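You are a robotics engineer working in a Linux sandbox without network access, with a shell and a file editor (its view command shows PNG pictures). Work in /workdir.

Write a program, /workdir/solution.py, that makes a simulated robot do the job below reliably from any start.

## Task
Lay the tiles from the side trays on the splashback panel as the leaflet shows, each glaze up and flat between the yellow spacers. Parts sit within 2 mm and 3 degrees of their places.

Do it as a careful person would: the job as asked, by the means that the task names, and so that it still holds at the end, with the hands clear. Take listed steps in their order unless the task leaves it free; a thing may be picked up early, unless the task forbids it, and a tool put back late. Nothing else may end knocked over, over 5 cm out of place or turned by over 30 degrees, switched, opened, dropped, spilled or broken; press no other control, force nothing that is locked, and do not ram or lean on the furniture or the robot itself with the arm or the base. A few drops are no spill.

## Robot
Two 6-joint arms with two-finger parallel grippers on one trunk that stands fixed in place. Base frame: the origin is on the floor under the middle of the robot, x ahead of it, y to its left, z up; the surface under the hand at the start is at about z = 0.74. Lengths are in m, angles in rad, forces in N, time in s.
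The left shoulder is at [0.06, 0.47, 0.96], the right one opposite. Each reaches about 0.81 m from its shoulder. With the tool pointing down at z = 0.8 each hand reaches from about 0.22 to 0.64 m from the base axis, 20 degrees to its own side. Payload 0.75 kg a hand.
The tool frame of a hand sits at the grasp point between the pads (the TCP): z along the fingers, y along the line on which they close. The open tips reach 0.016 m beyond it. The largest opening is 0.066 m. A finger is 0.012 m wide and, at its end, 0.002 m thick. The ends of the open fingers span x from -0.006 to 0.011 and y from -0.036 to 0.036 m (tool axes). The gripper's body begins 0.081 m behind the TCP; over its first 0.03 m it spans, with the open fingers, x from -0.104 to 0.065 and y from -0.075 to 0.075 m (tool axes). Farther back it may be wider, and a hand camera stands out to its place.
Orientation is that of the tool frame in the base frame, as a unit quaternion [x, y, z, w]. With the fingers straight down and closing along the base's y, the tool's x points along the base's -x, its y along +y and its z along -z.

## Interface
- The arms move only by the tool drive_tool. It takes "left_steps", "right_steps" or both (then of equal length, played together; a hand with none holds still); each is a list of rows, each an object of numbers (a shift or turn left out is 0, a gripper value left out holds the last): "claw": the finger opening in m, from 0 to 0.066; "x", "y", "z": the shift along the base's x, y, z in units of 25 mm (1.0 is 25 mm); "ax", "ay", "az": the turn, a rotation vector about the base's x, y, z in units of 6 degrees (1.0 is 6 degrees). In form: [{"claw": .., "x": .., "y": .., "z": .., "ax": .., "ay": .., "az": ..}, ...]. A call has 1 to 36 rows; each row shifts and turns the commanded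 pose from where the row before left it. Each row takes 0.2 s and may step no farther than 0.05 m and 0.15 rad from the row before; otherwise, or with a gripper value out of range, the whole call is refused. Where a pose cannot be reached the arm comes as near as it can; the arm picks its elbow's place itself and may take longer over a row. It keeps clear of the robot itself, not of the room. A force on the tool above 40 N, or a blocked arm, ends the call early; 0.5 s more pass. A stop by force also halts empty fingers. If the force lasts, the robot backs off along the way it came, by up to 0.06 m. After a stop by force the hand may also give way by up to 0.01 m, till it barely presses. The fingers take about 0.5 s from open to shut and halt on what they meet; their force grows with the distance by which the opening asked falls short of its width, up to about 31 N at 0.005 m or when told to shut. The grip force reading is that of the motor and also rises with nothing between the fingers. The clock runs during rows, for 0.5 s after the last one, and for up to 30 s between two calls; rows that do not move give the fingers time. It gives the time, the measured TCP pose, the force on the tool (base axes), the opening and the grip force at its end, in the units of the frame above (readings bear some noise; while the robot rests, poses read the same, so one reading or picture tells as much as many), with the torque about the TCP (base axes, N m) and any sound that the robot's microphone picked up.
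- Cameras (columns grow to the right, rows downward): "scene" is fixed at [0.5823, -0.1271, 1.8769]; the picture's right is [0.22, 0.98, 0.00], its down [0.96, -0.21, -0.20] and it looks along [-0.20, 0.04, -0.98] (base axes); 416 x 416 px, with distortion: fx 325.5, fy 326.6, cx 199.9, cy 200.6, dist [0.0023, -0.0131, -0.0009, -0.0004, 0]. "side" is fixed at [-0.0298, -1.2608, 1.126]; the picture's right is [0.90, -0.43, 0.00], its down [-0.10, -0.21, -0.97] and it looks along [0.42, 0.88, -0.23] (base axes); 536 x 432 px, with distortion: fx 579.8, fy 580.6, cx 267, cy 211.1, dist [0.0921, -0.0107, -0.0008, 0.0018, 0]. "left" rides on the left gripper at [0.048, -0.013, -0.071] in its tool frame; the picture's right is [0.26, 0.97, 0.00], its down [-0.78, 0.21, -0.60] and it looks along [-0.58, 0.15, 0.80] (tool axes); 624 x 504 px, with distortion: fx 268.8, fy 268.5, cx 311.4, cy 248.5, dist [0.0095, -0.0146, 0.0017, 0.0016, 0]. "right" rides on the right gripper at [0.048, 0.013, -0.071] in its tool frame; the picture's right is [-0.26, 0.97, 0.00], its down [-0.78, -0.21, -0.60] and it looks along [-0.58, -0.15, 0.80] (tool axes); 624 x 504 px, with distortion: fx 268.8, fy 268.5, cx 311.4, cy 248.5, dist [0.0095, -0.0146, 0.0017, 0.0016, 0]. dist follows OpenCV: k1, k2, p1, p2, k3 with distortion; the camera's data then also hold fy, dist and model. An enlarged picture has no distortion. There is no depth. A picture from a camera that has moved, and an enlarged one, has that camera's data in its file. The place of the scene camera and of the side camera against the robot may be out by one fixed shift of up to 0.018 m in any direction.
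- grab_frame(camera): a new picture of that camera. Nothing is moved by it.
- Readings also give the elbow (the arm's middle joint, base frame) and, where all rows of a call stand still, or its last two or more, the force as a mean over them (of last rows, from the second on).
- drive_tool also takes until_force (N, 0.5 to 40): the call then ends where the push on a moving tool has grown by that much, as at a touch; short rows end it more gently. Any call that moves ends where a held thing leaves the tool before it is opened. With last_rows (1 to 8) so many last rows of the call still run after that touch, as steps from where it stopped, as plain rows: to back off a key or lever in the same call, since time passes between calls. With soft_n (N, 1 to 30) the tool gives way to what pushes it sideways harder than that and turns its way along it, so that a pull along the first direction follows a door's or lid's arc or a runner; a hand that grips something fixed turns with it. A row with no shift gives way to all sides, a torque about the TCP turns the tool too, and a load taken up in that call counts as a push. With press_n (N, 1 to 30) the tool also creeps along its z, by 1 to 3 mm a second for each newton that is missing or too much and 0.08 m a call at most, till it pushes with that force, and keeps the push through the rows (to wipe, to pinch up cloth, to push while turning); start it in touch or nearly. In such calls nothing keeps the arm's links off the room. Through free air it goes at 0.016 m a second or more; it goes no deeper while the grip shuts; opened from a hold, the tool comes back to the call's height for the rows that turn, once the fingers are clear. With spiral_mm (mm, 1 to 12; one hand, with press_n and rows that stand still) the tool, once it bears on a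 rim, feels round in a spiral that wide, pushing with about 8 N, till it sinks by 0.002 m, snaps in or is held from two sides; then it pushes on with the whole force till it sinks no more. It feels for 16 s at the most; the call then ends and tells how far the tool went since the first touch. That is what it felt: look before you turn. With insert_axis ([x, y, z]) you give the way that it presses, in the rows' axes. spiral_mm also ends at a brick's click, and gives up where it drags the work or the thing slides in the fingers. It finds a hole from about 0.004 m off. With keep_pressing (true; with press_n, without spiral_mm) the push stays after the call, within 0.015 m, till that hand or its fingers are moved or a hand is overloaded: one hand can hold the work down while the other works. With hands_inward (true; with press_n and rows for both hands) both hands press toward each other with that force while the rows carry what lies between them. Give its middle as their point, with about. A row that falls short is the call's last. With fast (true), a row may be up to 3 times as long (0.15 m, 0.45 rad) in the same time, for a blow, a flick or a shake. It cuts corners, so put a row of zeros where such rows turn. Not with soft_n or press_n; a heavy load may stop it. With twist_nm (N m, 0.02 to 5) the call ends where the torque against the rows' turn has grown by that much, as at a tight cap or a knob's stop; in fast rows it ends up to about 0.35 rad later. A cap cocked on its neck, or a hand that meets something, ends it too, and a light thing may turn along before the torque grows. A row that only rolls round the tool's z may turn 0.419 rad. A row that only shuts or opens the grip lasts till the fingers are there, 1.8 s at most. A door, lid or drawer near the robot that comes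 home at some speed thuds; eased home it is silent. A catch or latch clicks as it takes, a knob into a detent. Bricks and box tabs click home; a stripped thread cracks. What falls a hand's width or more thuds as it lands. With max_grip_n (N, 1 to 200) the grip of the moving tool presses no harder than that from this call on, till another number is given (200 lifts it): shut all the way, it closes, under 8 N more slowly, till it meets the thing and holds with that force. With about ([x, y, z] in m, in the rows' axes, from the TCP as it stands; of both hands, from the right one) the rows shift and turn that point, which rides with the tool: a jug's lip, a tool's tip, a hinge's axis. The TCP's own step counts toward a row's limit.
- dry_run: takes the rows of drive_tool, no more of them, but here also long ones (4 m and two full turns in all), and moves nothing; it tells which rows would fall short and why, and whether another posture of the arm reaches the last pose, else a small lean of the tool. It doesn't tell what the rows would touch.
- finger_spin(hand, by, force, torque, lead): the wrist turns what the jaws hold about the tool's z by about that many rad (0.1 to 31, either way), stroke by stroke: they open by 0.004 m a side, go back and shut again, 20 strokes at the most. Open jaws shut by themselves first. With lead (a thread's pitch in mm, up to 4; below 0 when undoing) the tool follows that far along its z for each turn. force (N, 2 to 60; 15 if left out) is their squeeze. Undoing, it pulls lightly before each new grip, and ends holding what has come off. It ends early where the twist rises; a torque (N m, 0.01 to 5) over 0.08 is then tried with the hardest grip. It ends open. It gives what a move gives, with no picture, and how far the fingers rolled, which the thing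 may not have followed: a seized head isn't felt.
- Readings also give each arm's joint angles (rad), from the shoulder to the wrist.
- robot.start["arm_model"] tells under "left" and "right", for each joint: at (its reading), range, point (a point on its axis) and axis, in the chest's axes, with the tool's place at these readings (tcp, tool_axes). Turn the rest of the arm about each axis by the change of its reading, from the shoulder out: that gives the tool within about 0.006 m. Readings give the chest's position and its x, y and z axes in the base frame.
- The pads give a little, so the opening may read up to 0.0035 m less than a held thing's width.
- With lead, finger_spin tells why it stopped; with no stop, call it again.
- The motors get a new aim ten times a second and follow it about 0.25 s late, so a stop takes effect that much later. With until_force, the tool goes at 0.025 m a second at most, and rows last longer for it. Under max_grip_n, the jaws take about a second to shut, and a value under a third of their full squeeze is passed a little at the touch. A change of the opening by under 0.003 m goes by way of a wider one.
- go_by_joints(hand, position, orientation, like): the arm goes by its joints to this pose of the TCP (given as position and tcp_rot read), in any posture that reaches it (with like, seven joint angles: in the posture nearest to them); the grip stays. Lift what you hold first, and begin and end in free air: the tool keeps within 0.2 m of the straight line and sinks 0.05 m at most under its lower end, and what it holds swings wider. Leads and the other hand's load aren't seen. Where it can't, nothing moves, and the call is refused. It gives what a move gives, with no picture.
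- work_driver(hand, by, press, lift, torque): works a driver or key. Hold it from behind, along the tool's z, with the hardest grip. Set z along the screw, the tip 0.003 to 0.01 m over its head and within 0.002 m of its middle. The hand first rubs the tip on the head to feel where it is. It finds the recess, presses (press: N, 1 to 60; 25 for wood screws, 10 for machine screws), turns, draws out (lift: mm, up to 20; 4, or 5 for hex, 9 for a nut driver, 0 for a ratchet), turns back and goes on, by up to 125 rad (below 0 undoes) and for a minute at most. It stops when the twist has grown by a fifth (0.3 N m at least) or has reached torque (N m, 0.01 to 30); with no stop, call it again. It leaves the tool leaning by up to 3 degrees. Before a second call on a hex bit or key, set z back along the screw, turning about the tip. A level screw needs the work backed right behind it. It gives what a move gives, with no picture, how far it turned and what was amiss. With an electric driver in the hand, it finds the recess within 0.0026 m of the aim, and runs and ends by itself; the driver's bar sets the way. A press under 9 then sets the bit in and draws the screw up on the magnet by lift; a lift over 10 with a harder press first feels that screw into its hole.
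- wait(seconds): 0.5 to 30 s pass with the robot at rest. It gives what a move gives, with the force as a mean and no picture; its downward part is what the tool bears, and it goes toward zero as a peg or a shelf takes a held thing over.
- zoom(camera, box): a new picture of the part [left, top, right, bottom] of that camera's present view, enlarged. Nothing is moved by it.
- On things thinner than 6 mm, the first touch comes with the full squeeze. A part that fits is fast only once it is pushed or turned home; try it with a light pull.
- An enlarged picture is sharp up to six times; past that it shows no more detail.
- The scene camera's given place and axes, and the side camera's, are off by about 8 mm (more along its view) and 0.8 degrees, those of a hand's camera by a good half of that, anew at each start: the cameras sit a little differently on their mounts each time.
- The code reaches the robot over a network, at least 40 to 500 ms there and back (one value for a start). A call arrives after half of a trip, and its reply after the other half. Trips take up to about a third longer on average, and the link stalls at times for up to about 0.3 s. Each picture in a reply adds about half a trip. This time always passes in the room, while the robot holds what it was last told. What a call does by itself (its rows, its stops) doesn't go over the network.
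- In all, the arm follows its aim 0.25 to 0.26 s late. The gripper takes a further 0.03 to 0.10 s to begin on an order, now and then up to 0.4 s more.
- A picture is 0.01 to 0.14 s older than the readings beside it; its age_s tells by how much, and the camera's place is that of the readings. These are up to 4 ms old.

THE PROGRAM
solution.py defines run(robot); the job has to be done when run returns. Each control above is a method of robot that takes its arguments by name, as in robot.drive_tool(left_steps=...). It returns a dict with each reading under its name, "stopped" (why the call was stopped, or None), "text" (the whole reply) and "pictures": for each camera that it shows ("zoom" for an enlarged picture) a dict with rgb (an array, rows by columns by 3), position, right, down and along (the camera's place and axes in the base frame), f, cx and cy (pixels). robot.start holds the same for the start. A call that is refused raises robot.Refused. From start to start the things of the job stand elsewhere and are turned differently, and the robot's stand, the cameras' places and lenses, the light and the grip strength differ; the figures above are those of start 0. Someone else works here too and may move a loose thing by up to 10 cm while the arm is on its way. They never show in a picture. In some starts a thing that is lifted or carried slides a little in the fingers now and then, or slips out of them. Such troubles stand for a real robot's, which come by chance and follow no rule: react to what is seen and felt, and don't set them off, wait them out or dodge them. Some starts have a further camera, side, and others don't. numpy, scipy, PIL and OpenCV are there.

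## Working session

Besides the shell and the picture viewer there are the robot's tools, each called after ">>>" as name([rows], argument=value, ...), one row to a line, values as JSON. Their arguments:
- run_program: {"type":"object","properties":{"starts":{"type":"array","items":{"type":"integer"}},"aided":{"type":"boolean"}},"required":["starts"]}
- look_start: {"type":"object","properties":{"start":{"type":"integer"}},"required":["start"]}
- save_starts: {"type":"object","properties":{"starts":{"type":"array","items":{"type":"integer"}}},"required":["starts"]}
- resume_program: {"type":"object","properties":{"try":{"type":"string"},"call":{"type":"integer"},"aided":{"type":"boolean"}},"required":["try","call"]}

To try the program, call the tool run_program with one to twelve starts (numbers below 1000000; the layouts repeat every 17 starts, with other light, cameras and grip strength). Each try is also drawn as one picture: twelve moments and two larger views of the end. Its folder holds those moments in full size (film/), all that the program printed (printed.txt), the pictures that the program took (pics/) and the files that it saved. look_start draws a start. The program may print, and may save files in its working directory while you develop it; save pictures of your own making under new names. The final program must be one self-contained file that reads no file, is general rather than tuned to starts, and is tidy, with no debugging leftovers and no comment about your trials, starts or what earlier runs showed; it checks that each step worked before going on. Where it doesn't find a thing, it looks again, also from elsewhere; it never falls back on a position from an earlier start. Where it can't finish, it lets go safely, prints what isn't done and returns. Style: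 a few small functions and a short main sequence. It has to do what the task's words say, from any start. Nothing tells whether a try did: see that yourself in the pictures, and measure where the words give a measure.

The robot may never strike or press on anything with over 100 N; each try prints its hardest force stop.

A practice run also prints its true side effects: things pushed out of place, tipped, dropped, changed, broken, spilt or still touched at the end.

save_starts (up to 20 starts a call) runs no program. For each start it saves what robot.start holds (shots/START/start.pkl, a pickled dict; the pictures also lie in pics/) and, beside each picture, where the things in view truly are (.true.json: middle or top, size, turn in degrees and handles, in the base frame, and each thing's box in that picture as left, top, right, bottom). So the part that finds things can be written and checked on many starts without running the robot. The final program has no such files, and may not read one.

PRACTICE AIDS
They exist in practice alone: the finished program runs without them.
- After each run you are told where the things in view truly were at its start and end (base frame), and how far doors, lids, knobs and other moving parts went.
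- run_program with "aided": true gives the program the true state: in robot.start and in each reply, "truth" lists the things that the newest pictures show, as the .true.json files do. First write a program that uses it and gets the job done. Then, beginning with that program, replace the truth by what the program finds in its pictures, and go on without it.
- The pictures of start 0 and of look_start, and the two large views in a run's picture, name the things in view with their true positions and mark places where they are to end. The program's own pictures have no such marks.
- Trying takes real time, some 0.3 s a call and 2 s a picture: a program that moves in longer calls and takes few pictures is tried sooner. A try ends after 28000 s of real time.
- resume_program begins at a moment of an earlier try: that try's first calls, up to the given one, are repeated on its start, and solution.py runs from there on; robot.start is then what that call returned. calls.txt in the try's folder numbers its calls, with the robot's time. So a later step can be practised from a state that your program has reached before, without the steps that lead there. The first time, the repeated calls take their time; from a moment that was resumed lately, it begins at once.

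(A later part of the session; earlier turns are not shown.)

```bash
cd /workdir && cat src/a_base.py src/b_view.py src/c_panel.py
```

```text
"""Lays the tiles of the two side trays on the splashback panel, row by row as the leaflet shows."""
import contextlib
import itertools

import cv2
import numpy as np
from scipy.spatial.transform import Rotation

MM = 0.001
DEG = np.pi / 180
TABLE_Z, TRAY_Z, BED_Z = 0.740, 0.744, 0.761
HALF, THICK, BEVEL, GLAZE = 24 * MM, 10 * MM, 1 * MM, 3 * MM
PITCH = 51.5 * MM
# A spacer's bar: half length, half width, half width of its ridge, height of shoulder and ridge.
BAR = np.array([10, 1.22, 0.35, 2.8, 5.0]) * MM
TIP_Z = 16 * MM
SPACERS = np.array([[i * PITCH, j * PITCH, 0] for i in range(4) for j in range(7)])


# ---------------------------------------------------------------- poses

def rot(v):
    return cv2.Rodrigues(np.asarray(v, float))[0]


def rvec(R):
    return Rotation.from_matrix(R).as_rotvec()


def pose(p=(0, 0, 0), R=np.eye(3)):
    T = np.eye(4)
    T[:3, :3], T[:3, 3] = R, p
    return T


def flat(x, y, z, yaw=0.0):
    return pose((x, y, z), rot([0, 0, yaw]))


def inv(T):
    return pose(-T[:3, :3].T @ T[:3, 3], T[:3, :3].T)


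def apply(T, X):
    return np.asarray(X) @ T[:3, :3].T + T[:3, 3]


def twist(T):
    return np.r_[T[:3, 3], rvec(T[:3, :3])]


def untwist(v):
    return pose(v[:3], rot(v[3:]))


def raised(T, dz):
    return pose((0, 0, dz)) @ T


def yaw_of(T):
    return np.arctan2(T[1, 0] - T[0, 1], T[0, 0] + T[1, 1])


def norm(v):
    return np.linalg.norm(v, axis=-1)


# ---------------------------------------------------------------- pictures

def gain_of(robot, camera):
    """The factor that brings the pictures of a dark camera up to the usual brightness."""
    return max(1.0, 150 / float(np.percentile(robot.start["pictures"][camera]["rgb"].mean(2), 90) + 1))


class View:
    """A picture with its lens; T is the camera's place as given with it."""

    def __init__(self, pic, gain=1.0):
        self.rgb = pic["rgb"].astype(np.float32) * gain
        self.size = np.array(self.rgb.shape[1::-1])
        self.f = np.array([pic["f"], pic.get("fy", pic["f"])])
        self.c = np.array([pic["cx"], pic["cy"]])
        self.dist = pic.get("dist")
        u, _, vt = np.linalg.svd(np.c_[pic["right"], pic["down"], pic["along"]])
        self.T = pose(pic["position"], u @ vt)
        self.yellow = (self.rgb[..., 0] + self.rgb[..., 1]) / 2 - self.rgb[..., 2]
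        self.tones = np.dstack([self.rgb.mean(2), 2.5 * (self.rgb[..., 0] - self.rgb[..., 2])])
        self.hidden = np.zeros(self.rgb.shape[:2], np.float32)
        self.spacer_mask = cv2.dilate(self.yellow_mask().astype(np.float32), np.ones((7, 7)))

    def px(self, T, X):
        """Pixels of the points X of a thing whose pose in the camera's frame is T."""
        C = apply(T, X)
        p = C[..., :2] / np.maximum(C[..., 2:], 2 * MM)
        if self.dist is not None:
            k1, k2, p1, p2, k3 = self.dist
            x, y = np.clip(p[..., 0], -2, 2), np.clip(p[..., 1], -2, 2)
            r = np.minimum(x * x + y * y, 2.5)
            p = p * (1 + r * (k1 + r * (k2 + r * k3)))[..., None] + np.stack(
                [2 * p1 * x * y + p2 * (r + 2 * x * x), p1 * (r + 2 * y * y) + 2 * p2 * x * y], -1)
        return p * self.f + self.c

    def on_plane(self, T, uv, z):
        """Where the rays of these pixels meet the level z of a thing at T."""
        C = inv(T)
        ray = np.c_[(uv - self.c) / self.f, np.ones(len(uv))] @ C[:3, :3].T
        return C[:3, 3] + ray * ((z - C[2, 3]) / np.minimum(ray[:, 2], -0.02))[:, None]

    def sees(self, uv, margin=3):
        inside = ((uv > margin) & (uv < self.size - 1 - margin)).all(-1)
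        return inside & (sample(self.hidden, uv) < 0.01)

    def yellow_mask(self):
        grey = np.percentile(self.yellow, 30)
        red, green = self.rgb[..., 0], self.rgb[..., 1]
        return (self.yellow - grey > 25 + 0.22 * green) & (red > 0.85 * green) & (red < 1.5 * green)


def sample(img, uv):
    """The picture's values at pixels uv of any shape."""
    pts = np.clip(uv, -1e4, 1e4).reshape(-1, 2).astype(np.float32)
    count = len(pts)
    pts = np.pad(pts, ((0, 1024 - count % 1024), (0, 0))).reshape(-1, 1024, 2)
    out = cv2.remap(img, pts, None, cv2.INTER_LINEAR, borderMode=cv2.BORDER_REPLICATE)
    return out.reshape((-1,) + img.shape[2:])[:count].reshape(uv.shape[:-1] + img.shape[2:])


def depth_inside(poly, uv):
    """How far the pixels lie inside a convex polygon (below 0 outside)."""
    d = np.roll(poly, -1, 0) - poly
    n = np.c_[-d[:, 1], d[:, 0]] / np.maximum(norm(d), 1e-9)[:, None]
    return ((uv[:, None] - poly) * n).sum(-1).min(1)


def hull_of(uv):
    return cv2.convexHull(uv.astype(np.float32), returnPoints=False)[:, 0]


def edge_points(view, T, segments, spacing):
    """Points along 3D segments, their segment numbers, and the picture's normals there."""
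    segments = np.asarray(segments).reshape(-1, 2, 3)
    ends = view.px(T, segments)
    d = ends[:, 1] - ends[:, 0]
    count = np.minimum(norm(d) // spacing, 60).astype(int)
    k = np.repeat(np.arange(len(segments)), count)
    t = (np.arange(len(k)) - np.repeat(np.cumsum(count) - count, count) + 0.7) / (count[k] + 0.4)
    X = segments[k, 0] + t[:, None] * (segments[k, 1] - segments[k, 0])
    return X, k, np.c_[d[k, 1], -d[k, 0]] / np.maximum(norm(d[k]), 1e-9)[:, None]


def slopes(img, uv, n, reach, along=1.5):
    """Offsets along the normals, and the picture's slope at each of them."""
    s = np.arange(-reach - 1.5, reach + 1.6, 0.5)
    pts = uv[:, None] + s[:, None] * n[:, None]
    side = along * np.c_[-n[:, 1], n[:, 0]][:, None]
    profile = (sample(img, pts) + sample(img, pts + side) + sample(img, pts - side)) / 3
    return s[2:-2], profile[:, 4:] - profile[:, :-4]


def peaks(s, strength):
    """Offset and height of the best peak in each row, with a preference for the nearer."""
    mid = strength[:, 1:-1]
    top = (mid >= strength[:, :-2]) & (mid > strength[:, 2:])
    i = (mid * top * (1 - 0.5 * (s[1:-1] / s[-1]) ** 2)).argmax(1)
    row = np.arange(len(i))
    a, b, c = (strength[row, i + k] for k in range(3))
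    shift = 0.25 * (a - c) / np.minimum(a - 2 * b + c, -1e-6)
    return s[i + 1] + np.clip(shift, -0.25, 0.25), b * top[row, i]


def jacobian(view, T, X, n):
    """How the points X move along the picture's normals n as their thing shifts and turns."""
    uv = view.px(T, X)
    return np.stack([((view.px(T @ untwist(e), X) - uv) * n).sum(1) / 1e-5 for e in np.eye(6) * 1e-5], 1)


def align(view, T, X, n, goal, weight, scale, prior, sigma):
    """Shifts the pose till the points X fall on their goals, measured along n; returns pose and misses."""
    for _ in range(5):
        miss, J = ((goal - view.px(T, X)) * n).sum(1), jacobian(view, T, X, n)
        w = weight / (1 + (miss / scale) ** 2) ** 2 / (2 * np.maximum(scale, 1.0)) ** 2
        H = (J.T * w) @ J + np.diag(1 / sigma ** 2)
        T = T @ untwist(np.linalg.solve(H, J.T @ (w * miss) + twist(inv(T) @ prior) / sigma ** 2))
    return T, ((goal - view.px(T, X)) * n).sum(1)


def spread(shift, turn):
    return np.r_[np.ones(3) * shift * MM, np.ones(3) * turn * DEG]


# ---------------------------------------------------------------- the panel

def cell_pose(cell):
    """A laid tile's place in the panel's frame; rows count from the near edge, columns from the right."""
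    return pose(((cell[0] + 0.5) * PITCH, (cell[1] + 0.5) * PITCH, 0))


def spacer_bars():
    length, width, ridge, shoulder, height = BAR
    bar = np.array([[a * length, b * w, z] for w, z in ((width, 0), (width, shoulder), (ridge, height))
                    for a in (-1, 1) for b in (-1, 1)])
    return bar, bar[:, [1, 0, 2]]


def behind_tiles(T, X, tiles, margin=0.8 * MM):
    """Which of the points X a tile hides from the camera; T and the tiles' poses share a frame."""
    hidden = np.zeros(len(X), bool)
    low, high = np.array([-HALF, -HALF, 0]) - margin, np.array([HALF, HALF, THICK]) + margin
    for tile in tiles:
        P, eye = apply(inv(tile), X), inv(T @ tile)[:3, 3]
        d = eye - P
        d[abs(d) < 1e-9] = 1e-9
        a, b = (low - P) / d, (high - P) / d
        enter, leave = np.minimum(a, b).max(1), np.maximum(a, b).min(1)
        hidden |= (leave > np.maximum(enter, 0)) & (enter < 1)
    return hidden


def spacer_outline(view, T, tiles, origin):
    """Visible points on the spacers' outlines, with normals and spacer numbers."""
    parts = [(np.zeros((0, 3)), np.zeros((0, 2)), np.zeros(0, int))]
    centres = view.px(T, SPACERS - origin)
    near = (apply(T, SPACERS - origin)[:, 2] > 0.025) & (abs(centres - view.size / 2) < view.size / 2 + 30).all(1)
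    for number in np.flatnonzero(near):
        bars = [bar + SPACERS[number] - origin for bar in spacer_bars()]
        uvs = [view.px(T, bar) for bar in bars]
        hulls = [hull_of(uv) for uv in uvs]
        for a, b in ((0, 1), (1, 0)):
            pairs = [(i, j) for i, j in zip(hulls[a], np.roll(hulls[a], -1)) if max(i, j) > 3]
            X, _, n = edge_points(view, T, bars[a][np.array(pairs)], 3.0)
            keep = depth_inside(uvs[b][hulls[b]], view.px(T, X)) < -2.5
            parts.append((X[keep], n[keep], np.full(keep.sum(), number)))
    X, n, number = (np.concatenate(part) for part in zip(*parts))
    keep = view.sees(view.px(T, X)) & ~behind_tiles(T, X, [pose(-origin) @ tile for tile in tiles])
    return X[keep], n[keep], number[keep]


def spacer_marks(view, T, tiles, origin, reach):
    """Points on the spacers' outlines with their normals, the edges found for them, weights and spacer numbers."""
    X, n, number = spacer_outline(view, T, tiles, origin)
    uv = view.px(T, X)
    s, slope = slopes(view.yellow, uv, n, reach, 1.0)
    offset, height = peaks(s, -slope)
    return X, n, uv + offset[:, None] * n, np.clip((height - 12) / 25, 0, 1), number


def joint_marks(view, T, laid, tiles, origin, reach):
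    """The same for the edges of the nearest laid tiles, which weigh less for the play that tiles have."""
    marks = []
    for tile in sorted(laid, key=lambda tile: norm(tile[:3, 3] - origin - [0.02, 0, 0]))[:8]:
        others = [inv(tile) @ other for other in tiles if 0 < norm(other[:3, 3] - tile[:3, 3]) < 0.15]
        edges = tile_edges(view, T @ pose(-origin) @ tile, others, reach)
        if edges is not None:
            X, n, (offset, strength) = apply(tile, edges[0]) - origin, edges[1], peaks(*edges[2:])
            marks.append((X, n, view.px(T, X) + offset[:, None] * n, strength ** 2 / 4, np.full(len(X), -1)))
    return marks


def fit_panel(view, T, laid, others, origin):
    """Refines the panel's pose in the camera's frame; returns it and the share of edges that were found."""
    T = prior = T @ pose(origin)
    tiles = list(laid) + list(others)
    for reach in (18, 9, 4, 2.5, 2):
        marks = [spacer_marks(view, T, tiles, origin, reach)]
        if reach < 9 or len(marks[0][0]) < 20:
            marks += joint_marks(view, T, laid, tiles, origin, min(reach + 3, 9))
        X, n, goal, weight, number = (np.concatenate(part) for part in zip(*marks))
        scale = np.where(number < 0, 2.5, max(reach / 2.5, 0.7))
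        T, miss = align(view, T, X, n, goal, weight, scale, prior, spread(10, 1.2))
    spacers = ((abs(miss) < 1.2) & (weight > 0.2))[number >= 0]
    joints = ((abs(miss) < 3) & (weight > 0.02))[number < 0]
    shares = [found.mean() for found, least in ((spacers, 20), (joints, 60)) if len(found) > least]
    view.shares = np.array(shares + [(number >= 0).sum()])  #DBG
    return T @ pose(-origin), np.mean(shares or 0)


def yellow_blobs(view, T):
    """Middles of the spacer-sized yellow patches, in the frame of a level thing at T."""
    mask = cv2.morphologyEx(view.yellow_mask().astype(np.uint8), cv2.MORPH_CLOSE, np.ones((3, 3)))
    _, _, stats, middles = cv2.connectedComponentsWithStats(mask)
    X = view.on_plane(T, middles[1:], 3 * MM)
    extent = stats[1:, 2:4].max(1) * apply(T, X)[:, 2] / view.f[0]
    keep = (extent > 2.5 * MM) & (extent < 40 * MM) & (stats[1:, 4] >= 4)
    return X[keep], middles[1:][keep]


def find_panel(view):
    """The panel's pose in the base frame, from the spacers in a picture of the scene camera; or None."""
    blobs = yellow_blobs(view, inv(view.T) @ pose((0, 0, BED_Z)))[0] @ [1, 1j, 0]
    steps = (blobs[:, None] - blobs).ravel()
    steps = steps[abs(abs(steps) - PITCH) < 5 * MM]
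    if len(steps) < 20:
        return None
    grid = SPACERS @ [1, 1j, 0]
    turned = grid * np.exp(1j * np.angle((steps ** 4).sum()) / 4)
    origins = (blobs[:, None] - turned).ravel()
    gaps = abs(origins[:, None, None] + turned[:, None] - blobs)
    best = gaps[np.minimum(gaps.min(2), 12 * MM).sum(1).argmin()]
    found = best.min(1) < 8 * MM
    rows, columns = found.reshape(4, 7).sum(1), found.reshape(4, 7).sum(0)
    if found.sum() < 16 or min(rows[0], rows[-1]) < 2 or min(columns[0], columns[-1]) < 1:
        return None
    a, b = grid[found], blobs[best.argmin(1)[found]]
    yaw = np.angle(((b - b.mean()) * np.conj(a - a.mean())).sum())
    origin = b.mean() - a.mean() * np.exp(1j * yaw)
    return flat(origin.real, origin.imag, BED_Z, yaw)


def pair_spacers(view, T, uv, tops):
    """Refines the pose by pairing each yellow patch with the nearest spacer."""
    prior = T
    for gate in np.array([22, 16, 10, 7]) * MM:
        gaps = norm(view.on_plane(T, uv, 3 * MM)[:, None] - tops)
        keep = gaps.min(1) < gate
        X, n = np.repeat(tops[gaps.argmin(1)[keep]], 2, 0), np.tile(np.eye(2), (keep.sum(), 1))
        scale = 0.4 * gate * view.f[0] / norm(T[:3, 3])
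        T, _ = align(view, T, X, n, np.repeat(uv[keep], 2, 0), 40.0, scale, prior, spread(10, 3))
    return T


def match_spacers(view, T, tiles, origin, limit):
    """Coarse pose of the panel, up to limit from T: the one that leaves fewest spacers and yellow patches unpaired."""
    uv, tops, tries = yellow_blobs(view, T)[1], SPACERS + [0, 0, 3 * MM], [(np.inf, T)]
    steps = np.arange(-(limit // 0.015), limit // 0.015 + 1) * 0.015
    for x, y in itertools.product(steps, repeat=2) if len(uv) else ():
        P = pair_spacers(view, T @ pose(origin + [x, y, 0]), uv, tops - origin) @ pose(-origin)
        gaps = np.minimum(norm(view.on_plane(P, uv, 3 * MM)[:, None] - tops), 10 * MM)
        shown = view.sees(view.px(P, tops), 8) & ~behind_tiles(P, tops + [0, 0, 2 * MM], tiles, 0)
        moved = norm(apply(P, origin) - apply(T, origin))
        if moved < 1.3 * limit:
            tries.append((gaps.min(1).sum() + (gaps.min(0) - 4 * MM)[shown].clip(0).sum() + 0.1 * moved, P))
    return min(tries, key=lambda t: t[0])[1]
```

```bash
cd /workdir && cat src/d_tiles.py src/e_arm.py
```

```text
# ---------------------------------------------------------------- tiles

def ring(half, z):
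    return np.array([[1, 1, 0], [-1, 1, 0], [-1, -1, 0], [1, -1, 0]]) * half + [0, 0, z]


BODY = np.r_[ring(HALF, 0), ring(HALF, THICK - BEVEL), ring(HALF - BEVEL, THICK)]
OVER = pose((0, 0, THICK), rot([np.pi, 0, 0]))
TOP_EDGE, FOOT_EDGE, GLAZE_EDGE = range(3)


def tile_outline(view, T, others=()):
    """Visible points on a tile's outline and on the lower border of its glaze, with normals, kinds and edge numbers."""
    hull = hull_of(view.px(T, BODY))
    pairs, glaze, eye = np.c_[hull, np.roll(hull, -1)], ring(HALF, THICK - GLAZE), inv(T)[:3, 3]
    borders = np.stack([np.roll(glaze, -1, 0), glaze], 1)
    side_pixels = (borders.mean(1)[:, :2] @ eye[:2] / HALF - HALF) * THICK * view.f[0] / (eye @ eye)
    borders = borders[side_pixels > 2.5]
    foot = (pairs.min(1) < 4) & (len(borders) > 0)
    outline = np.where(foot[:, None, None], np.minimum(BODY, [1, 1, THICK - GLAZE])[pairs], BODY[pairs])
    kinds = np.r_[np.where(foot & (eye[2] > 0), FOOT_EDGE, TOP_EDGE), np.full(len(borders), GLAZE_EDGE)]
    X, k, n = edge_points(view, T, np.r_[outline, borders], 4.0)
    kind, uv = kinds[k], view.px(T, X)
    away = np.where((kind == GLAZE_EDGE)[:, None], view.px(T, X - [0, 0, MM]) - uv, n)
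    n = n * np.sign((away * n).sum(1))[:, None]
    keep = view.sees(uv) & ~behind_tiles(T, X, others, -0.3 * MM)
    keep &= (kind == TOP_EDGE) | (sample(view.spacer_mask, uv) == 0)
    return X[keep], n[keep], kind[keep], k[keep]


def tile_edges(view, T, others, reach):
    """Outline points, normals, offsets along them and how much each offset looks like that edge (0 to 1)."""
    X, n, kind, edge = tile_outline(view, T, others)
    if len(X) < 25:
        return None
    s, slope = slopes(view.tones, view.px(T, X), n, reach)
    order = np.arange(len(X))
    near = (edge[:, None] == edge) & (abs(order[:, None] - order) <= 3)
    slope = np.tensordot(near / near.sum(1, keepdims=True), slope, 1)
    strength = np.maximum(np.choose(kind[:, None], [norm(slope), -slope[..., 1], slope[..., 1]]), 0)
    return X, n, s, strength ** 1.5 / (strength ** 1.5 + 14 ** 1.5)


def search_tile(view, T, others, sigma, reach):
    """The pose near T on which most edges agree, out of many that are drawn through a few of them and then improved."""
    edges = tile_edges(view, T, others, reach)
    if edges is None:
        return T
    X, n, s, strength = edges
    J, dice, points = jacobian(view, T, X, n) * sigma, np.random.default_rng(0), np.arange(len(X))
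    strength = strength * ((strength >= np.roll(strength, 1, 1)) & (strength > np.roll(strength, -1, 1)))
    odds, moves = np.cumsum(strength ** 3 + 1e-9, 1), [np.zeros((1, 6))]
    for count in (2, 3, 4, 5, 6, 8):
        rows = dice.integers(len(X), size=(400, count))
        offsets = s[(odds[rows] < dice.random(rows.shape + (1,)) * odds[rows, -1:]).sum(2)]
        Jt = J[rows].transpose(0, 2, 1)
        moves.append(np.linalg.solve(Jt @ J[rows] + np.eye(6), Jt @ offsets[..., None])[..., 0])
    moves = np.concatenate(moves)
    for width, keep in ((8, 500), (6, 200), (4, 60), (3, 20), (2, 1)):
        steps = np.arange(-width, width + 1)
        windows = np.lib.stride_tricks.sliding_window_view(np.pad(strength, ((0, 0), (width, width))), len(steps), 1)
        windows = windows * (1 - 0.7 * (steps / width) ** 2)
        columns = np.clip(np.rint((moves @ J.T - s[0]) * 2).astype(int), 0, len(s) - 1)
        weights = windows.max(2)[points, columns]
        best = np.argsort(0.012 * (moves ** 2).sum(1) - weights.mean(1))[:keep]
        offsets = (s + steps[windows.argmax(2)] / 2)[points, columns[best]]
        Jt = J.T * weights[best, None] ** 2 / width
        moves = np.linalg.solve(Jt @ J + np.eye(6), Jt @ offsets[..., None])[..., 0]
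    return T @ untwist(moves[0] * sigma)


def fit_tile(view, T, others=(), sigma=spread(3, 2), reach=28, face_down=False):
    """Refines a tile's pose in the camera's frame; returns it and the share of its edges that were found."""
    if face_down:
        T, share = fit_tile(view, T @ OVER, [OVER @ other for other in others], sigma, reach)
        return T @ OVER, share
    prior, T = T, search_tile(view, T, others, sigma, reach)
    for reach in (4, 2.5, 2):
        edges = tile_edges(view, T, others, reach)
        if edges is None:
            return prior, 0.0
        X, n, s, strength = edges
        offset, weight = peaks(s, strength)
        goal = view.px(T, X) + offset[:, None] * n
        T, miss = align(view, T, X, n, goal, weight ** 2, reach / 2.5, prior, sigma)
    return T, ((abs(miss) < 1.2) & (weight > 0.25)).mean()


def border_shows(view, T):
    """Whether the border of the glaze is where the pose has it; unlike the outline, it shows on any background."""
    edges, border = tile_edges(view, T, (), 2), tile_outline(view, T)[2] == GLAZE_EDGE
    if edges is None or not border.any():
        return False
    offset, weight = peaks(*edges[2:])
    return ((abs(offset) < 1.2) & (weight > 0.25))[border].mean() > 0.7


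def square_scores(image, known, step):
    """For a picture from above: how well each pixel fits as the middle of a tile's top, and at which turn."""
    size, half = len(image), HALF / step
    smooth = cv2.GaussianBlur(image, (0, 0), 0.8)
    gx, gy = cv2.Sobel(smooth, -1, 1, 0), cv2.Sobel(smooth, -1, 0, 1)
    level = 12 + 0.25 * cv2.blur(smooth.max(2), (5, 5))
    length, middle = int(1.7 * half) | 1, ((size - 1) / 2,) * 2
    best, turns = np.zeros((2, size, size), np.float32)
    for degrees in range(0, 90, 3):
        c, s = np.cos(degrees * DEG), np.sin(degrees * DEG)
        across = [np.abs(g).max(2) / 4 for g in (float(c) * gx + float(s) * gy, float(c) * gy - float(s) * gx)]
        turn = cv2.getRotationMatrix2D(middle, degrees, 1)
        seen = cv2.warpAffine(known, turn, (size, size))
        sides, insides = [], []
        for axis, box in enumerate([(1, length), (length, 1)]):
            edge = np.maximum(across[axis] - 2 * across[1 - axis], 0)
            edge = cv2.warpAffine(edge / (edge + 0.4 * level), turn, (size, size)) * seen
            line = (cv2.blur(edge, box) + 0.02) / (cv2.blur(seen, box) + 0.1)
            sides += [np.roll(line, sign * round(half), 1 - axis) for sign in (-1, 1)]
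            insides.append(cv2.blur(edge, (length - 4, length - 4)))
        score = np.prod(sides, 0) ** 0.25 - 1.5 * np.maximum(*insides)
        score = cv2.warpAffine(score, turn, (size, size), flags=cv2.WARP_INVERSE_MAP | cv2.INTER_LINEAR)
        turns[score > best] = degrees * DEG
        best = np.maximum(best, score)
    return best, turns


def find_squares(view, T, radius, least=0.3, step=MM):
    """Poses of the level tiles that lie within the radius of a place T, in that place's frame, the clearest first."""
    count = round((radius + 1.5 * HALF) / step)
    y, x = np.mgrid[-count:count + 1, -count:count + 1] * step
    X = np.stack([x, y, np.full_like(x, THICK)], -1)
    uv = view.px(T, X)
    known = cv2.erode((view.sees(uv) & (apply(T, X)[..., 2] > 0.02)).astype(np.float32), np.ones((3, 3)))
    score, turns = square_scores(sample(view.rgb, uv), known, step)
    score[np.hypot(x, y) > radius] = 0
    found = []
    while score.max() > least:
        at = np.unravel_index(score.argmax(), score.shape)
        found.append((flat(x[at], y[at], 0, turns[at]), score[at]))
        score[np.hypot(x - x[at], y - y[at]) < 1.6 * HALF] = 0
    return found


def hunt_tile(view, guess, others, tilts, face_down):
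    """The tile near a level guess that fits best, trying these tilts; returns its pose and the share of edges found."""
    def merit(fit):
        return fit[1] - 0.05 * norm(fit[0][:3, 3] - guess[:3, 3]) / 0.02

    slants = {(0, 0)} | {(tilt * x, tilt * y) for tilt in tilts for x, y in ((1, 0), (-1, 0), (0, 1), (0, -1))}
    tries = []
    for slant, z in itertools.product(np.array(sorted(slants)), (-5, 5, 15) if tilts else (-7, 0, 7)):
        plane = guess @ pose((0, 0, z * MM + HALF * np.sin(norm(slant))), rot([*slant, 0]))
        tries += [(score, plane @ flat(*T[:3, 3], (yaw_of(T) + np.pi / 4) % (np.pi / 2) - np.pi / 4))
                  for T, score in find_squares(view, plane, 0.03, 0.15, 1.5 * MM)[:1]]
    starts = [guess] + [T for _, T in sorted(tries, key=lambda t: -t[0])[:9]]
    sigma, fitted = spread(4, 5 if tilts else 3), []
    for keep in (4, 2, 0):
        refined = [fit_tile(view, T, [inv(T) @ other for other in others], sigma, 18, face_down) for T in starts]
        fitted += refined
        starts = [T for T, _ in sorted(refined, key=merit)[::-1][:keep] if tilts and max(fitted, key=merit)[1] < 0.9]
    return max(fitted, key=merit)


def bare_mask(views, white, X):
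    """Which of these points show in the colour of a tile's unglazed body."""
    bare = np.zeros(X.shape[:2], np.uint8)
    for view in views:
        uv = view.px(inv(view.T), X)
        rgb = sample(cv2.GaussianBlur(view.rgb, (0, 0), 0.7), uv)
        red, green, blue = np.moveaxis(rgb / white, -1, 0)
        bare |= view.sees(uv) & (green < 0.94 * red) & (0.62 * red < blue) & (blue < green) & (rgb.min(2) < 225)
    return bare


def glaze_of(view, T):
    """The median colour of what shows of a tile's top."""
    grid = np.linspace(-0.8, 0.8, 9) * HALF
    uv = view.px(T, [[x, y, THICK] for x in grid for y in grid])
    seen = view.sees(uv)
    return np.median(sample(view.rgb, uv[seen] if seen.any() else uv), 0) + 1


# ---------------------------------------------------------------- the arms

SHOULDER = np.array([0.06, 0.47, 0.96])
UPPER_ARM, FOREARM, HAND = 0.3059, 0.300, 0.1997
# Joints: waist, upper arm from the vertical, elbow's bend, forearm's roll, wrist's bend, tool's roll.
LOWEST = np.array([-1.7, -0.9, 0.15, -1.7, 0.3, -2.9])
HIGHEST = np.array([1.7, 1.408, 2.6, 1.7, 2.15, 2.9])
SLACK, BACK_OFF = np.array([[1.5, 19, 3, 3, 3, 3], [4, 21, 9, 9, 9, 9]]) * 1e-3
SAG = np.array([0, 0.024, 0, 0, 0, 0])
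CLOSE_VIEW, FINGER_VIEW = [104, 0, 520, 336], [156, 90, 468, 342]


class Trouble(Exception):
    """A step did not work out."""


class ForceStop(Trouble):
    """The arm stopped on its force reading, which the joints' friction alone can raise that far."""


def tool_turn(yaw, lean):
    """Fingers down, closing across the direction yaw and leaning out along it."""
    return rot([0, 0, yaw]) @ rot([0, np.pi - lean, 0])


def finger_lines(width):
    """The outlines of both fingers as the hand's camera sees them, in the tool frame."""
    line = np.array([[12.3, 19.3, -24], [4.3, 1.5, 16], [4.3, 0, 16], [-5.7, 0, 16], [-23.1, 4.8, -34]]) * MM
    line[:, 1] += width / 2 + 0.1 * MM
    return line[::-1], line * [1, -1, 1]


def fit_fingers(views, widths, T):
    """The tool's pose in the camera's frame, from pictures of the fingers, and the share of edges found."""
    def outline(view, width):
        lines = [np.stack([line[:-1], line[1:]], 1) for line in finger_lines(width)]
        X, _, n = edge_points(view, T, lines, 4.0)
        return X[X[:, 2] > -5 * MM], n[X[:, 2] > -5 * MM]

    steps = np.arange(-18, 18.1, 1.5) * MM
    shifts, score = np.array(list(itertools.product(steps, repeat=3))), 0
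    for view, width in zip(views, widths):
        X, n = (part[::3] for part in outline(view, width))
        light = np.minimum(cv2.GaussianBlur(view.rgb[..., 1], (0, 0), 2), np.percentile(view.rgb[..., 1], 50))
        uv = view.px(T, X + shifts[:, None])
        score = score + (sample(light, uv + 5 * n) - sample(light, uv - 5 * n)).mean(1)
    T = prior = T @ pose(shifts[score.argmax()])
    for reach in (12, 6, 3, 2):
        parts = []
        for view, width in zip(views, widths):
            X, n = outline(view, width)
            uv = view.px(T, X)
            offset, height = peaks(*slopes(view.rgb[..., 1], uv, n, reach))
            parts.append((X, n, uv + offset[:, None] * n, np.clip((height - 8) / 25, 0, 1) * view.sees(uv)))
        X, n, goal, weight = (np.concatenate(part) for part in zip(*parts))
        T, miss = align(views[0], T, X, n, goal, weight, max(reach / 2.5, 0.8), prior, spread(5, 1))
    return T, ((abs(miss) < 1) & (weight > 0.1)).mean()


class Arm:
    """One arm. Its joints come to rest short of their aims, and its camera tells where they really put the tool."""

    def __init__(self, robot, name):
        self.robot, self.name, self.side = robot, name, 1 if name == "left" else -1
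        self.shoulder = SHOULDER * [1, self.side, 1]
        self.reading = robot.start
        self.mount = inv(self.read_pose()) @ View(robot.start["pictures"][name]).T
        self.aim, self.way, self.pressed, self.parked = self.q - SAG / 2, np.ones(6), 0.0, False
        self.errors, self.bearings, self.fixes, self.recent = np.zeros(9), [], [], []
        self.tile, self.held, self.least_bend = None, None, 0.0

    def read_pose(self):
        turn = Rotation.from_quat(self.reading[self.name + "_tcp_rot"]).as_matrix()
        return pose(self.reading[self.name + "_position"], turn)

    @property
    def q(self):
        return self.inverse(self.read_pose())

    @property
    def width(self):
        return self.reading[self.name + "_width"]

    def forward(self, q):
        """The tool's pose at these joint angles, and how it moves with each of them."""
        R, p, joints = np.eye(3), self.shoulder, []
        for angle, axis, length in zip(q, (2, 1, 1, 2, 1, 2), (0, UPPER_ARM, FOREARM, 0, HAND, 0)):
            joints.append((R[:, axis], p))
            R = R @ rot(np.eye(3)[axis] * angle)
            p = p + R[:, 2] * length
        axes, points = np.array(joints).transpose(1, 0, 2)
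        return pose(p, R), np.c_[np.cross(axes, p - points), axes].T

    def inverse(self, T):
        """Joint angles for a pose; out of reach, those of the arm stretched toward it."""
        x, y, z = T[:3, 3] - HAND * T[:3, 2] - self.shoulder
        cosine = (x * x + y * y + z * z - UPPER_ARM ** 2 - FOREARM ** 2) / (2 * UPPER_ARM * FOREARM)
        waist, bend = np.arctan2(y, x), np.arccos(np.clip(cosine, -1, 1))
        upper = np.arctan2(np.hypot(x, y), z) - np.arctan2(FOREARM * np.sin(bend), UPPER_ARM + FOREARM * np.cos(bend))
        M = (rot([0, 0, waist]) @ rot([0, upper + bend, 0])).T @ T[:3, :3]
        return np.array([waist, upper, bend, np.arctan2(M[1, 2], M[0, 2]), np.arccos(np.clip(M[2, 2], -1, 1)),
                         np.arctan2(M[2, 1], -M[2, 0])])

    def solve(self, T):
        """The joint angles that will be read when the tool really is at T."""
        return self.inverse(pose(-self.errors[6:]) @ T) - self.errors[:6]

    def true_pose(self):
        return pose(self.errors[6:]) @ self.forward(self.q + self.errors[:6])[0]

    def room(self, T):
        """How far the joints stay from their limits at T; below 0 if it is out of reach."""
        q = self.solve(T)
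        return min((q - LOWEST).min(), (HIGHEST - q).min())

    def tune(self, around):
        """Fits joint offsets and a shift to the places where the tool was seen, above all those near these angles."""
        sigma = np.r_[0.02, 0.03, 0.03, 0.05, 0.05, 0.05, np.ones(3) * 10 * MM]
        for _ in range(3):
            H, g = np.diag(1 / sigma ** 2), -self.errors / sigma ** 2
            for i, (q, seen) in enumerate(self.recent + self.fixes):
                T, J = self.forward(q + self.errors[:6])
                J = np.c_[J, np.eye(6, 3)]
                miss = np.r_[seen[:3, 3] - T[:3, 3] - self.errors[6:], rvec(seen[:3, :3] @ T[:3, :3].T)]
                w = 1 / (spread(5, 1.5) * ((0.04 if i < len(self.recent) else 0.5) + norm(q - around))) ** 2
                H, g = H + (J.T * w) @ J, g + J.T @ (w * miss)
            self.errors = self.errors + np.linalg.solve(H, g)

    def learn(self, thing, seen):
        """Takes in that a thing of known pose shows at the pose 'seen' in the camera's frame."""
        self.recent.append((self.q, thing @ inv(seen) @ inv(self.mount)))
        self.tune(self.q)

    def forget(self):
        """Drops all that was learnt since the first bearings."""
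        self.fixes, self.recent = list(self.bearings), []
        self.tune(self.q)

    def drive(self, aims, claw=None, **options):
        """Moves through these joint angles, one row or more for each."""
        rows, last, self.parked = [], self.forward(self.aim)[0], False
        for aim in np.clip(aims, LOWEST - 0.1, HIGHEST + 0.008):
            T = self.forward(aim)[0]
            step = np.r_[(T[:3, 3] - last[:3, 3]) / 0.025, rvec(T[:3, :3] @ last[:3, :3].T) / (6 * DEG)]
            count = int(max(norm(step[:3]) / 1.9, norm(step[3:]) / 1.4)) + 1
            row = dict(zip(("x", "y", "z", "ax", "ay", "az"), (step / count).tolist()))
            rows += [row if claw is None else dict(row, claw=float(claw))] * count
            last, self.aim = T, aim
        for first in range(0, len(rows), 36):
            self.reading = self.robot.drive_tool(**{self.name + "_steps": rows[first:first + 36]}, **options)
            why = self.reading["stopped"]
            if why:
                self.aim = self.q - SAG / 2
                if "force" not in why:
                    raise Trouble(why)
                self.least_bend = max(self.least_bend, min(self.q[2] + 0.12, 0.85))
                raise ForceStop(why)

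    def park(self):
        """Goes up and aside, out of the way of the other arm and of the scene camera."""
        if not self.parked:
            self.lift(np.clip(0.83 - self.true_pose()[2, 3], 0.01, 0.09))
            self.travel(pose((0.22, 0.74 * self.side, 1.0), tool_turn(45 * DEG * self.side, 0)))
            self.parked = True

    def holds(self):
        return 0.043 < self.width < 0.0495 and self.reading[self.name + "_gripper_force"] > 8

    def blocked(self):
        """Whether the open fingers bear on something."""
        return not self.holds() and self.reading[self.name + "_force"][2] > 19

    def route(self, start, goal):
        """Poses from start to goal, the wrist on a straight line and the tool no lower than that between its ends."""
        turn = rvec(goal[:3, :3] @ start[:3, :3].T)
        a, b = (apply(T, [0, 0, -HAND]) for T in (start, goal))
        count = int(max(norm(goal[:3, 3] - start[:3, 3]) / 0.035, norm(b - a) / 0.035, norm(turn) / 0.12)) + 1
        path = []
        for t in np.linspace(0, 1, count + 1)[1:]:
            T = pose(a + t * (b - a), rot(t * turn) @ start[:3, :3]) @ pose((0, 0, HAND))
            T[2, 3] = start[2, 3] + t * (goal[2, 3] - start[2, 3])
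            path.append(T)
        return path

    def aim_at(self, q, way):
        """What to ask for so that the joints, moving that way, come to rest at q."""
        return q - SAG + way * SLACK

    def absorb(self, q, in_air):
        """Allows from now on for half of what the arm rests off q; near the work, for no more than a light push."""
        aim, wanted, seen = self.forward(self.aim)[0], self.forward(q)[0], self.read_pose()
        shift = (seen - wanted)[:3, 3] / 2
        if not in_air:
            shift[2] = min(shift[2], 4 * MM - self.pressed)
        self.pressed = 0.0 if in_air else self.pressed + shift[2]
        self.aim = self.inverse(pose(aim[:3, 3] + shift, rot(rvec(seen[:3, :3] @ wanted[:3, :3].T) / 2) @ aim[:3, :3]))

    def descend(self, goal, rise, lead=(), claw=None):
        """Comes down to the goal, each joint taking up its slack from the same side each time; returns the miss."""
        q, above = self.solve(goal), self.solve(raised(goal, rise))
        self.way = np.where(abs(q - above) > 0.08 * rise, np.sign(q - above), self.way)
        back = self.aim_at(above, 0) - self.way * BACK_OFF
        down = [self.aim_at(above + t * (q - above), self.way) for t in (0, 0.5, 1, 1, 1)]
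        if not lead:
            back = np.where((above - self.q) * self.way > 0, down[0], back)
        self.drive([*lead, back, back, (back + down[0]) / 2, *down], claw)
        LAGS.append((self.name, len(lead), q, self.way, self.aim, self.q, rise, self.width, self.reading[self.name + "_force"]))  #DBG
        self.absorb(q, in_air=len(lead) > 0)
        return (self.true_pose() - goal)[:3, 3]

    def settle(self, goal, tries=1, rise=7 * MM):
        """Comes down to the goal, and does so again while the joints stick short of it or slide past it."""
        for _ in range(tries):
            try:
                miss = self.descend(goal, rise)
            except ForceStop:
                say("FORCE STOP", self.reading["stopped"], self.q)  #DBG
                miss = self.descend(goal, rise)
            if abs(miss).max() < 1.3 * MM or self.blocked():
                return

    def travel(self, goal, claw=None):
        """Goes across to a pose above the work."""
        hub = pose((0.42, 0.32 * self.side, 0.9), tool_turn(0, 0))
        above = raised(goal, 5 * MM)
        path = self.route(self.true_pose(), above)
        if min(map(self.room, path[:-1] or path)) < -0.03:
            path = self.route(self.true_pose(), hub) + self.route(hub, above)
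        start = [self.solve(T) for T in path]
        for fix in self.recent[-1:]:
            self.fixes = [old for old in self.fixes if norm(old[0] - fix[0]) > 0.2] + [fix]
        self.recent = []
        self.tune(self.solve(goal))
        change = self.solve(above) - start[-1]
        lead = [self.aim_at(q + change * (i + 1) / len(start), -np.eye(6)[1]) for i, q in enumerate(start)]
        self.descend(goal, 5 * MM, lead, claw)

    def follow(self, poses):
        """Goes through poses that lie on a short straight line."""
        path, length = [self.solve(T) for T in poses], norm((poses[-1] - poses[0])[:3, 3])
        way = np.where(abs(path[-1] - path[0]) > 0.08 * length, np.sign(path[-1] - path[0]), self.way)
        self.drive([self.aim_at(q, way) for q in path])

    def lift(self, height):
        self.follow([raised(self.true_pose(), z) for z in (0, min(height, 8 * MM), min(height, 20 * MM), height)])

    def grip(self, claw, **options):
        self.drive([self.aim] * 2, claw, **options)

    def look(self, box=CLOSE_VIEW):
        """A picture of the hand's camera, with the fingers masked and the camera where it is believed to be."""
        reply = self.robot.zoom(camera=self.name, box=box) if box else self.robot.grab_frame(camera=self.name)
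        view = View(reply["pictures"]["zoom" if box else self.name], gain_of(self.robot, self.name))
        view.T = self.true_pose() @ self.mount
        for line in finger_lines(self.width):
            uv = view.px(inv(self.mount), line)
            uv[[0, -1]] += 4 * (uv[[0, -1]] - uv[[1, -2]])
            cv2.fillPoly(view.hidden, [uv.round().astype(np.int32)], 1)
        view.hidden = cv2.dilate(view.hidden, np.ones((9, 9)))
        return view

    def calibrate(self):
        """Finds how the camera sits on the hand from the outlines of the fingers; tells whether that worked."""
        views, widths = [], []
        for claw in (0.03, 0.06):
            self.drive([self.aim] * 4, claw)
            views.append(self.look(FINGER_VIEW))
            views[-1].hidden[:] = 0
            widths.append(self.width)
        T, share = fit_fingers(views, widths, inv(self.mount))
        if share > 0.7:
            self.mount = inv(T)
        return share > 0.7
```

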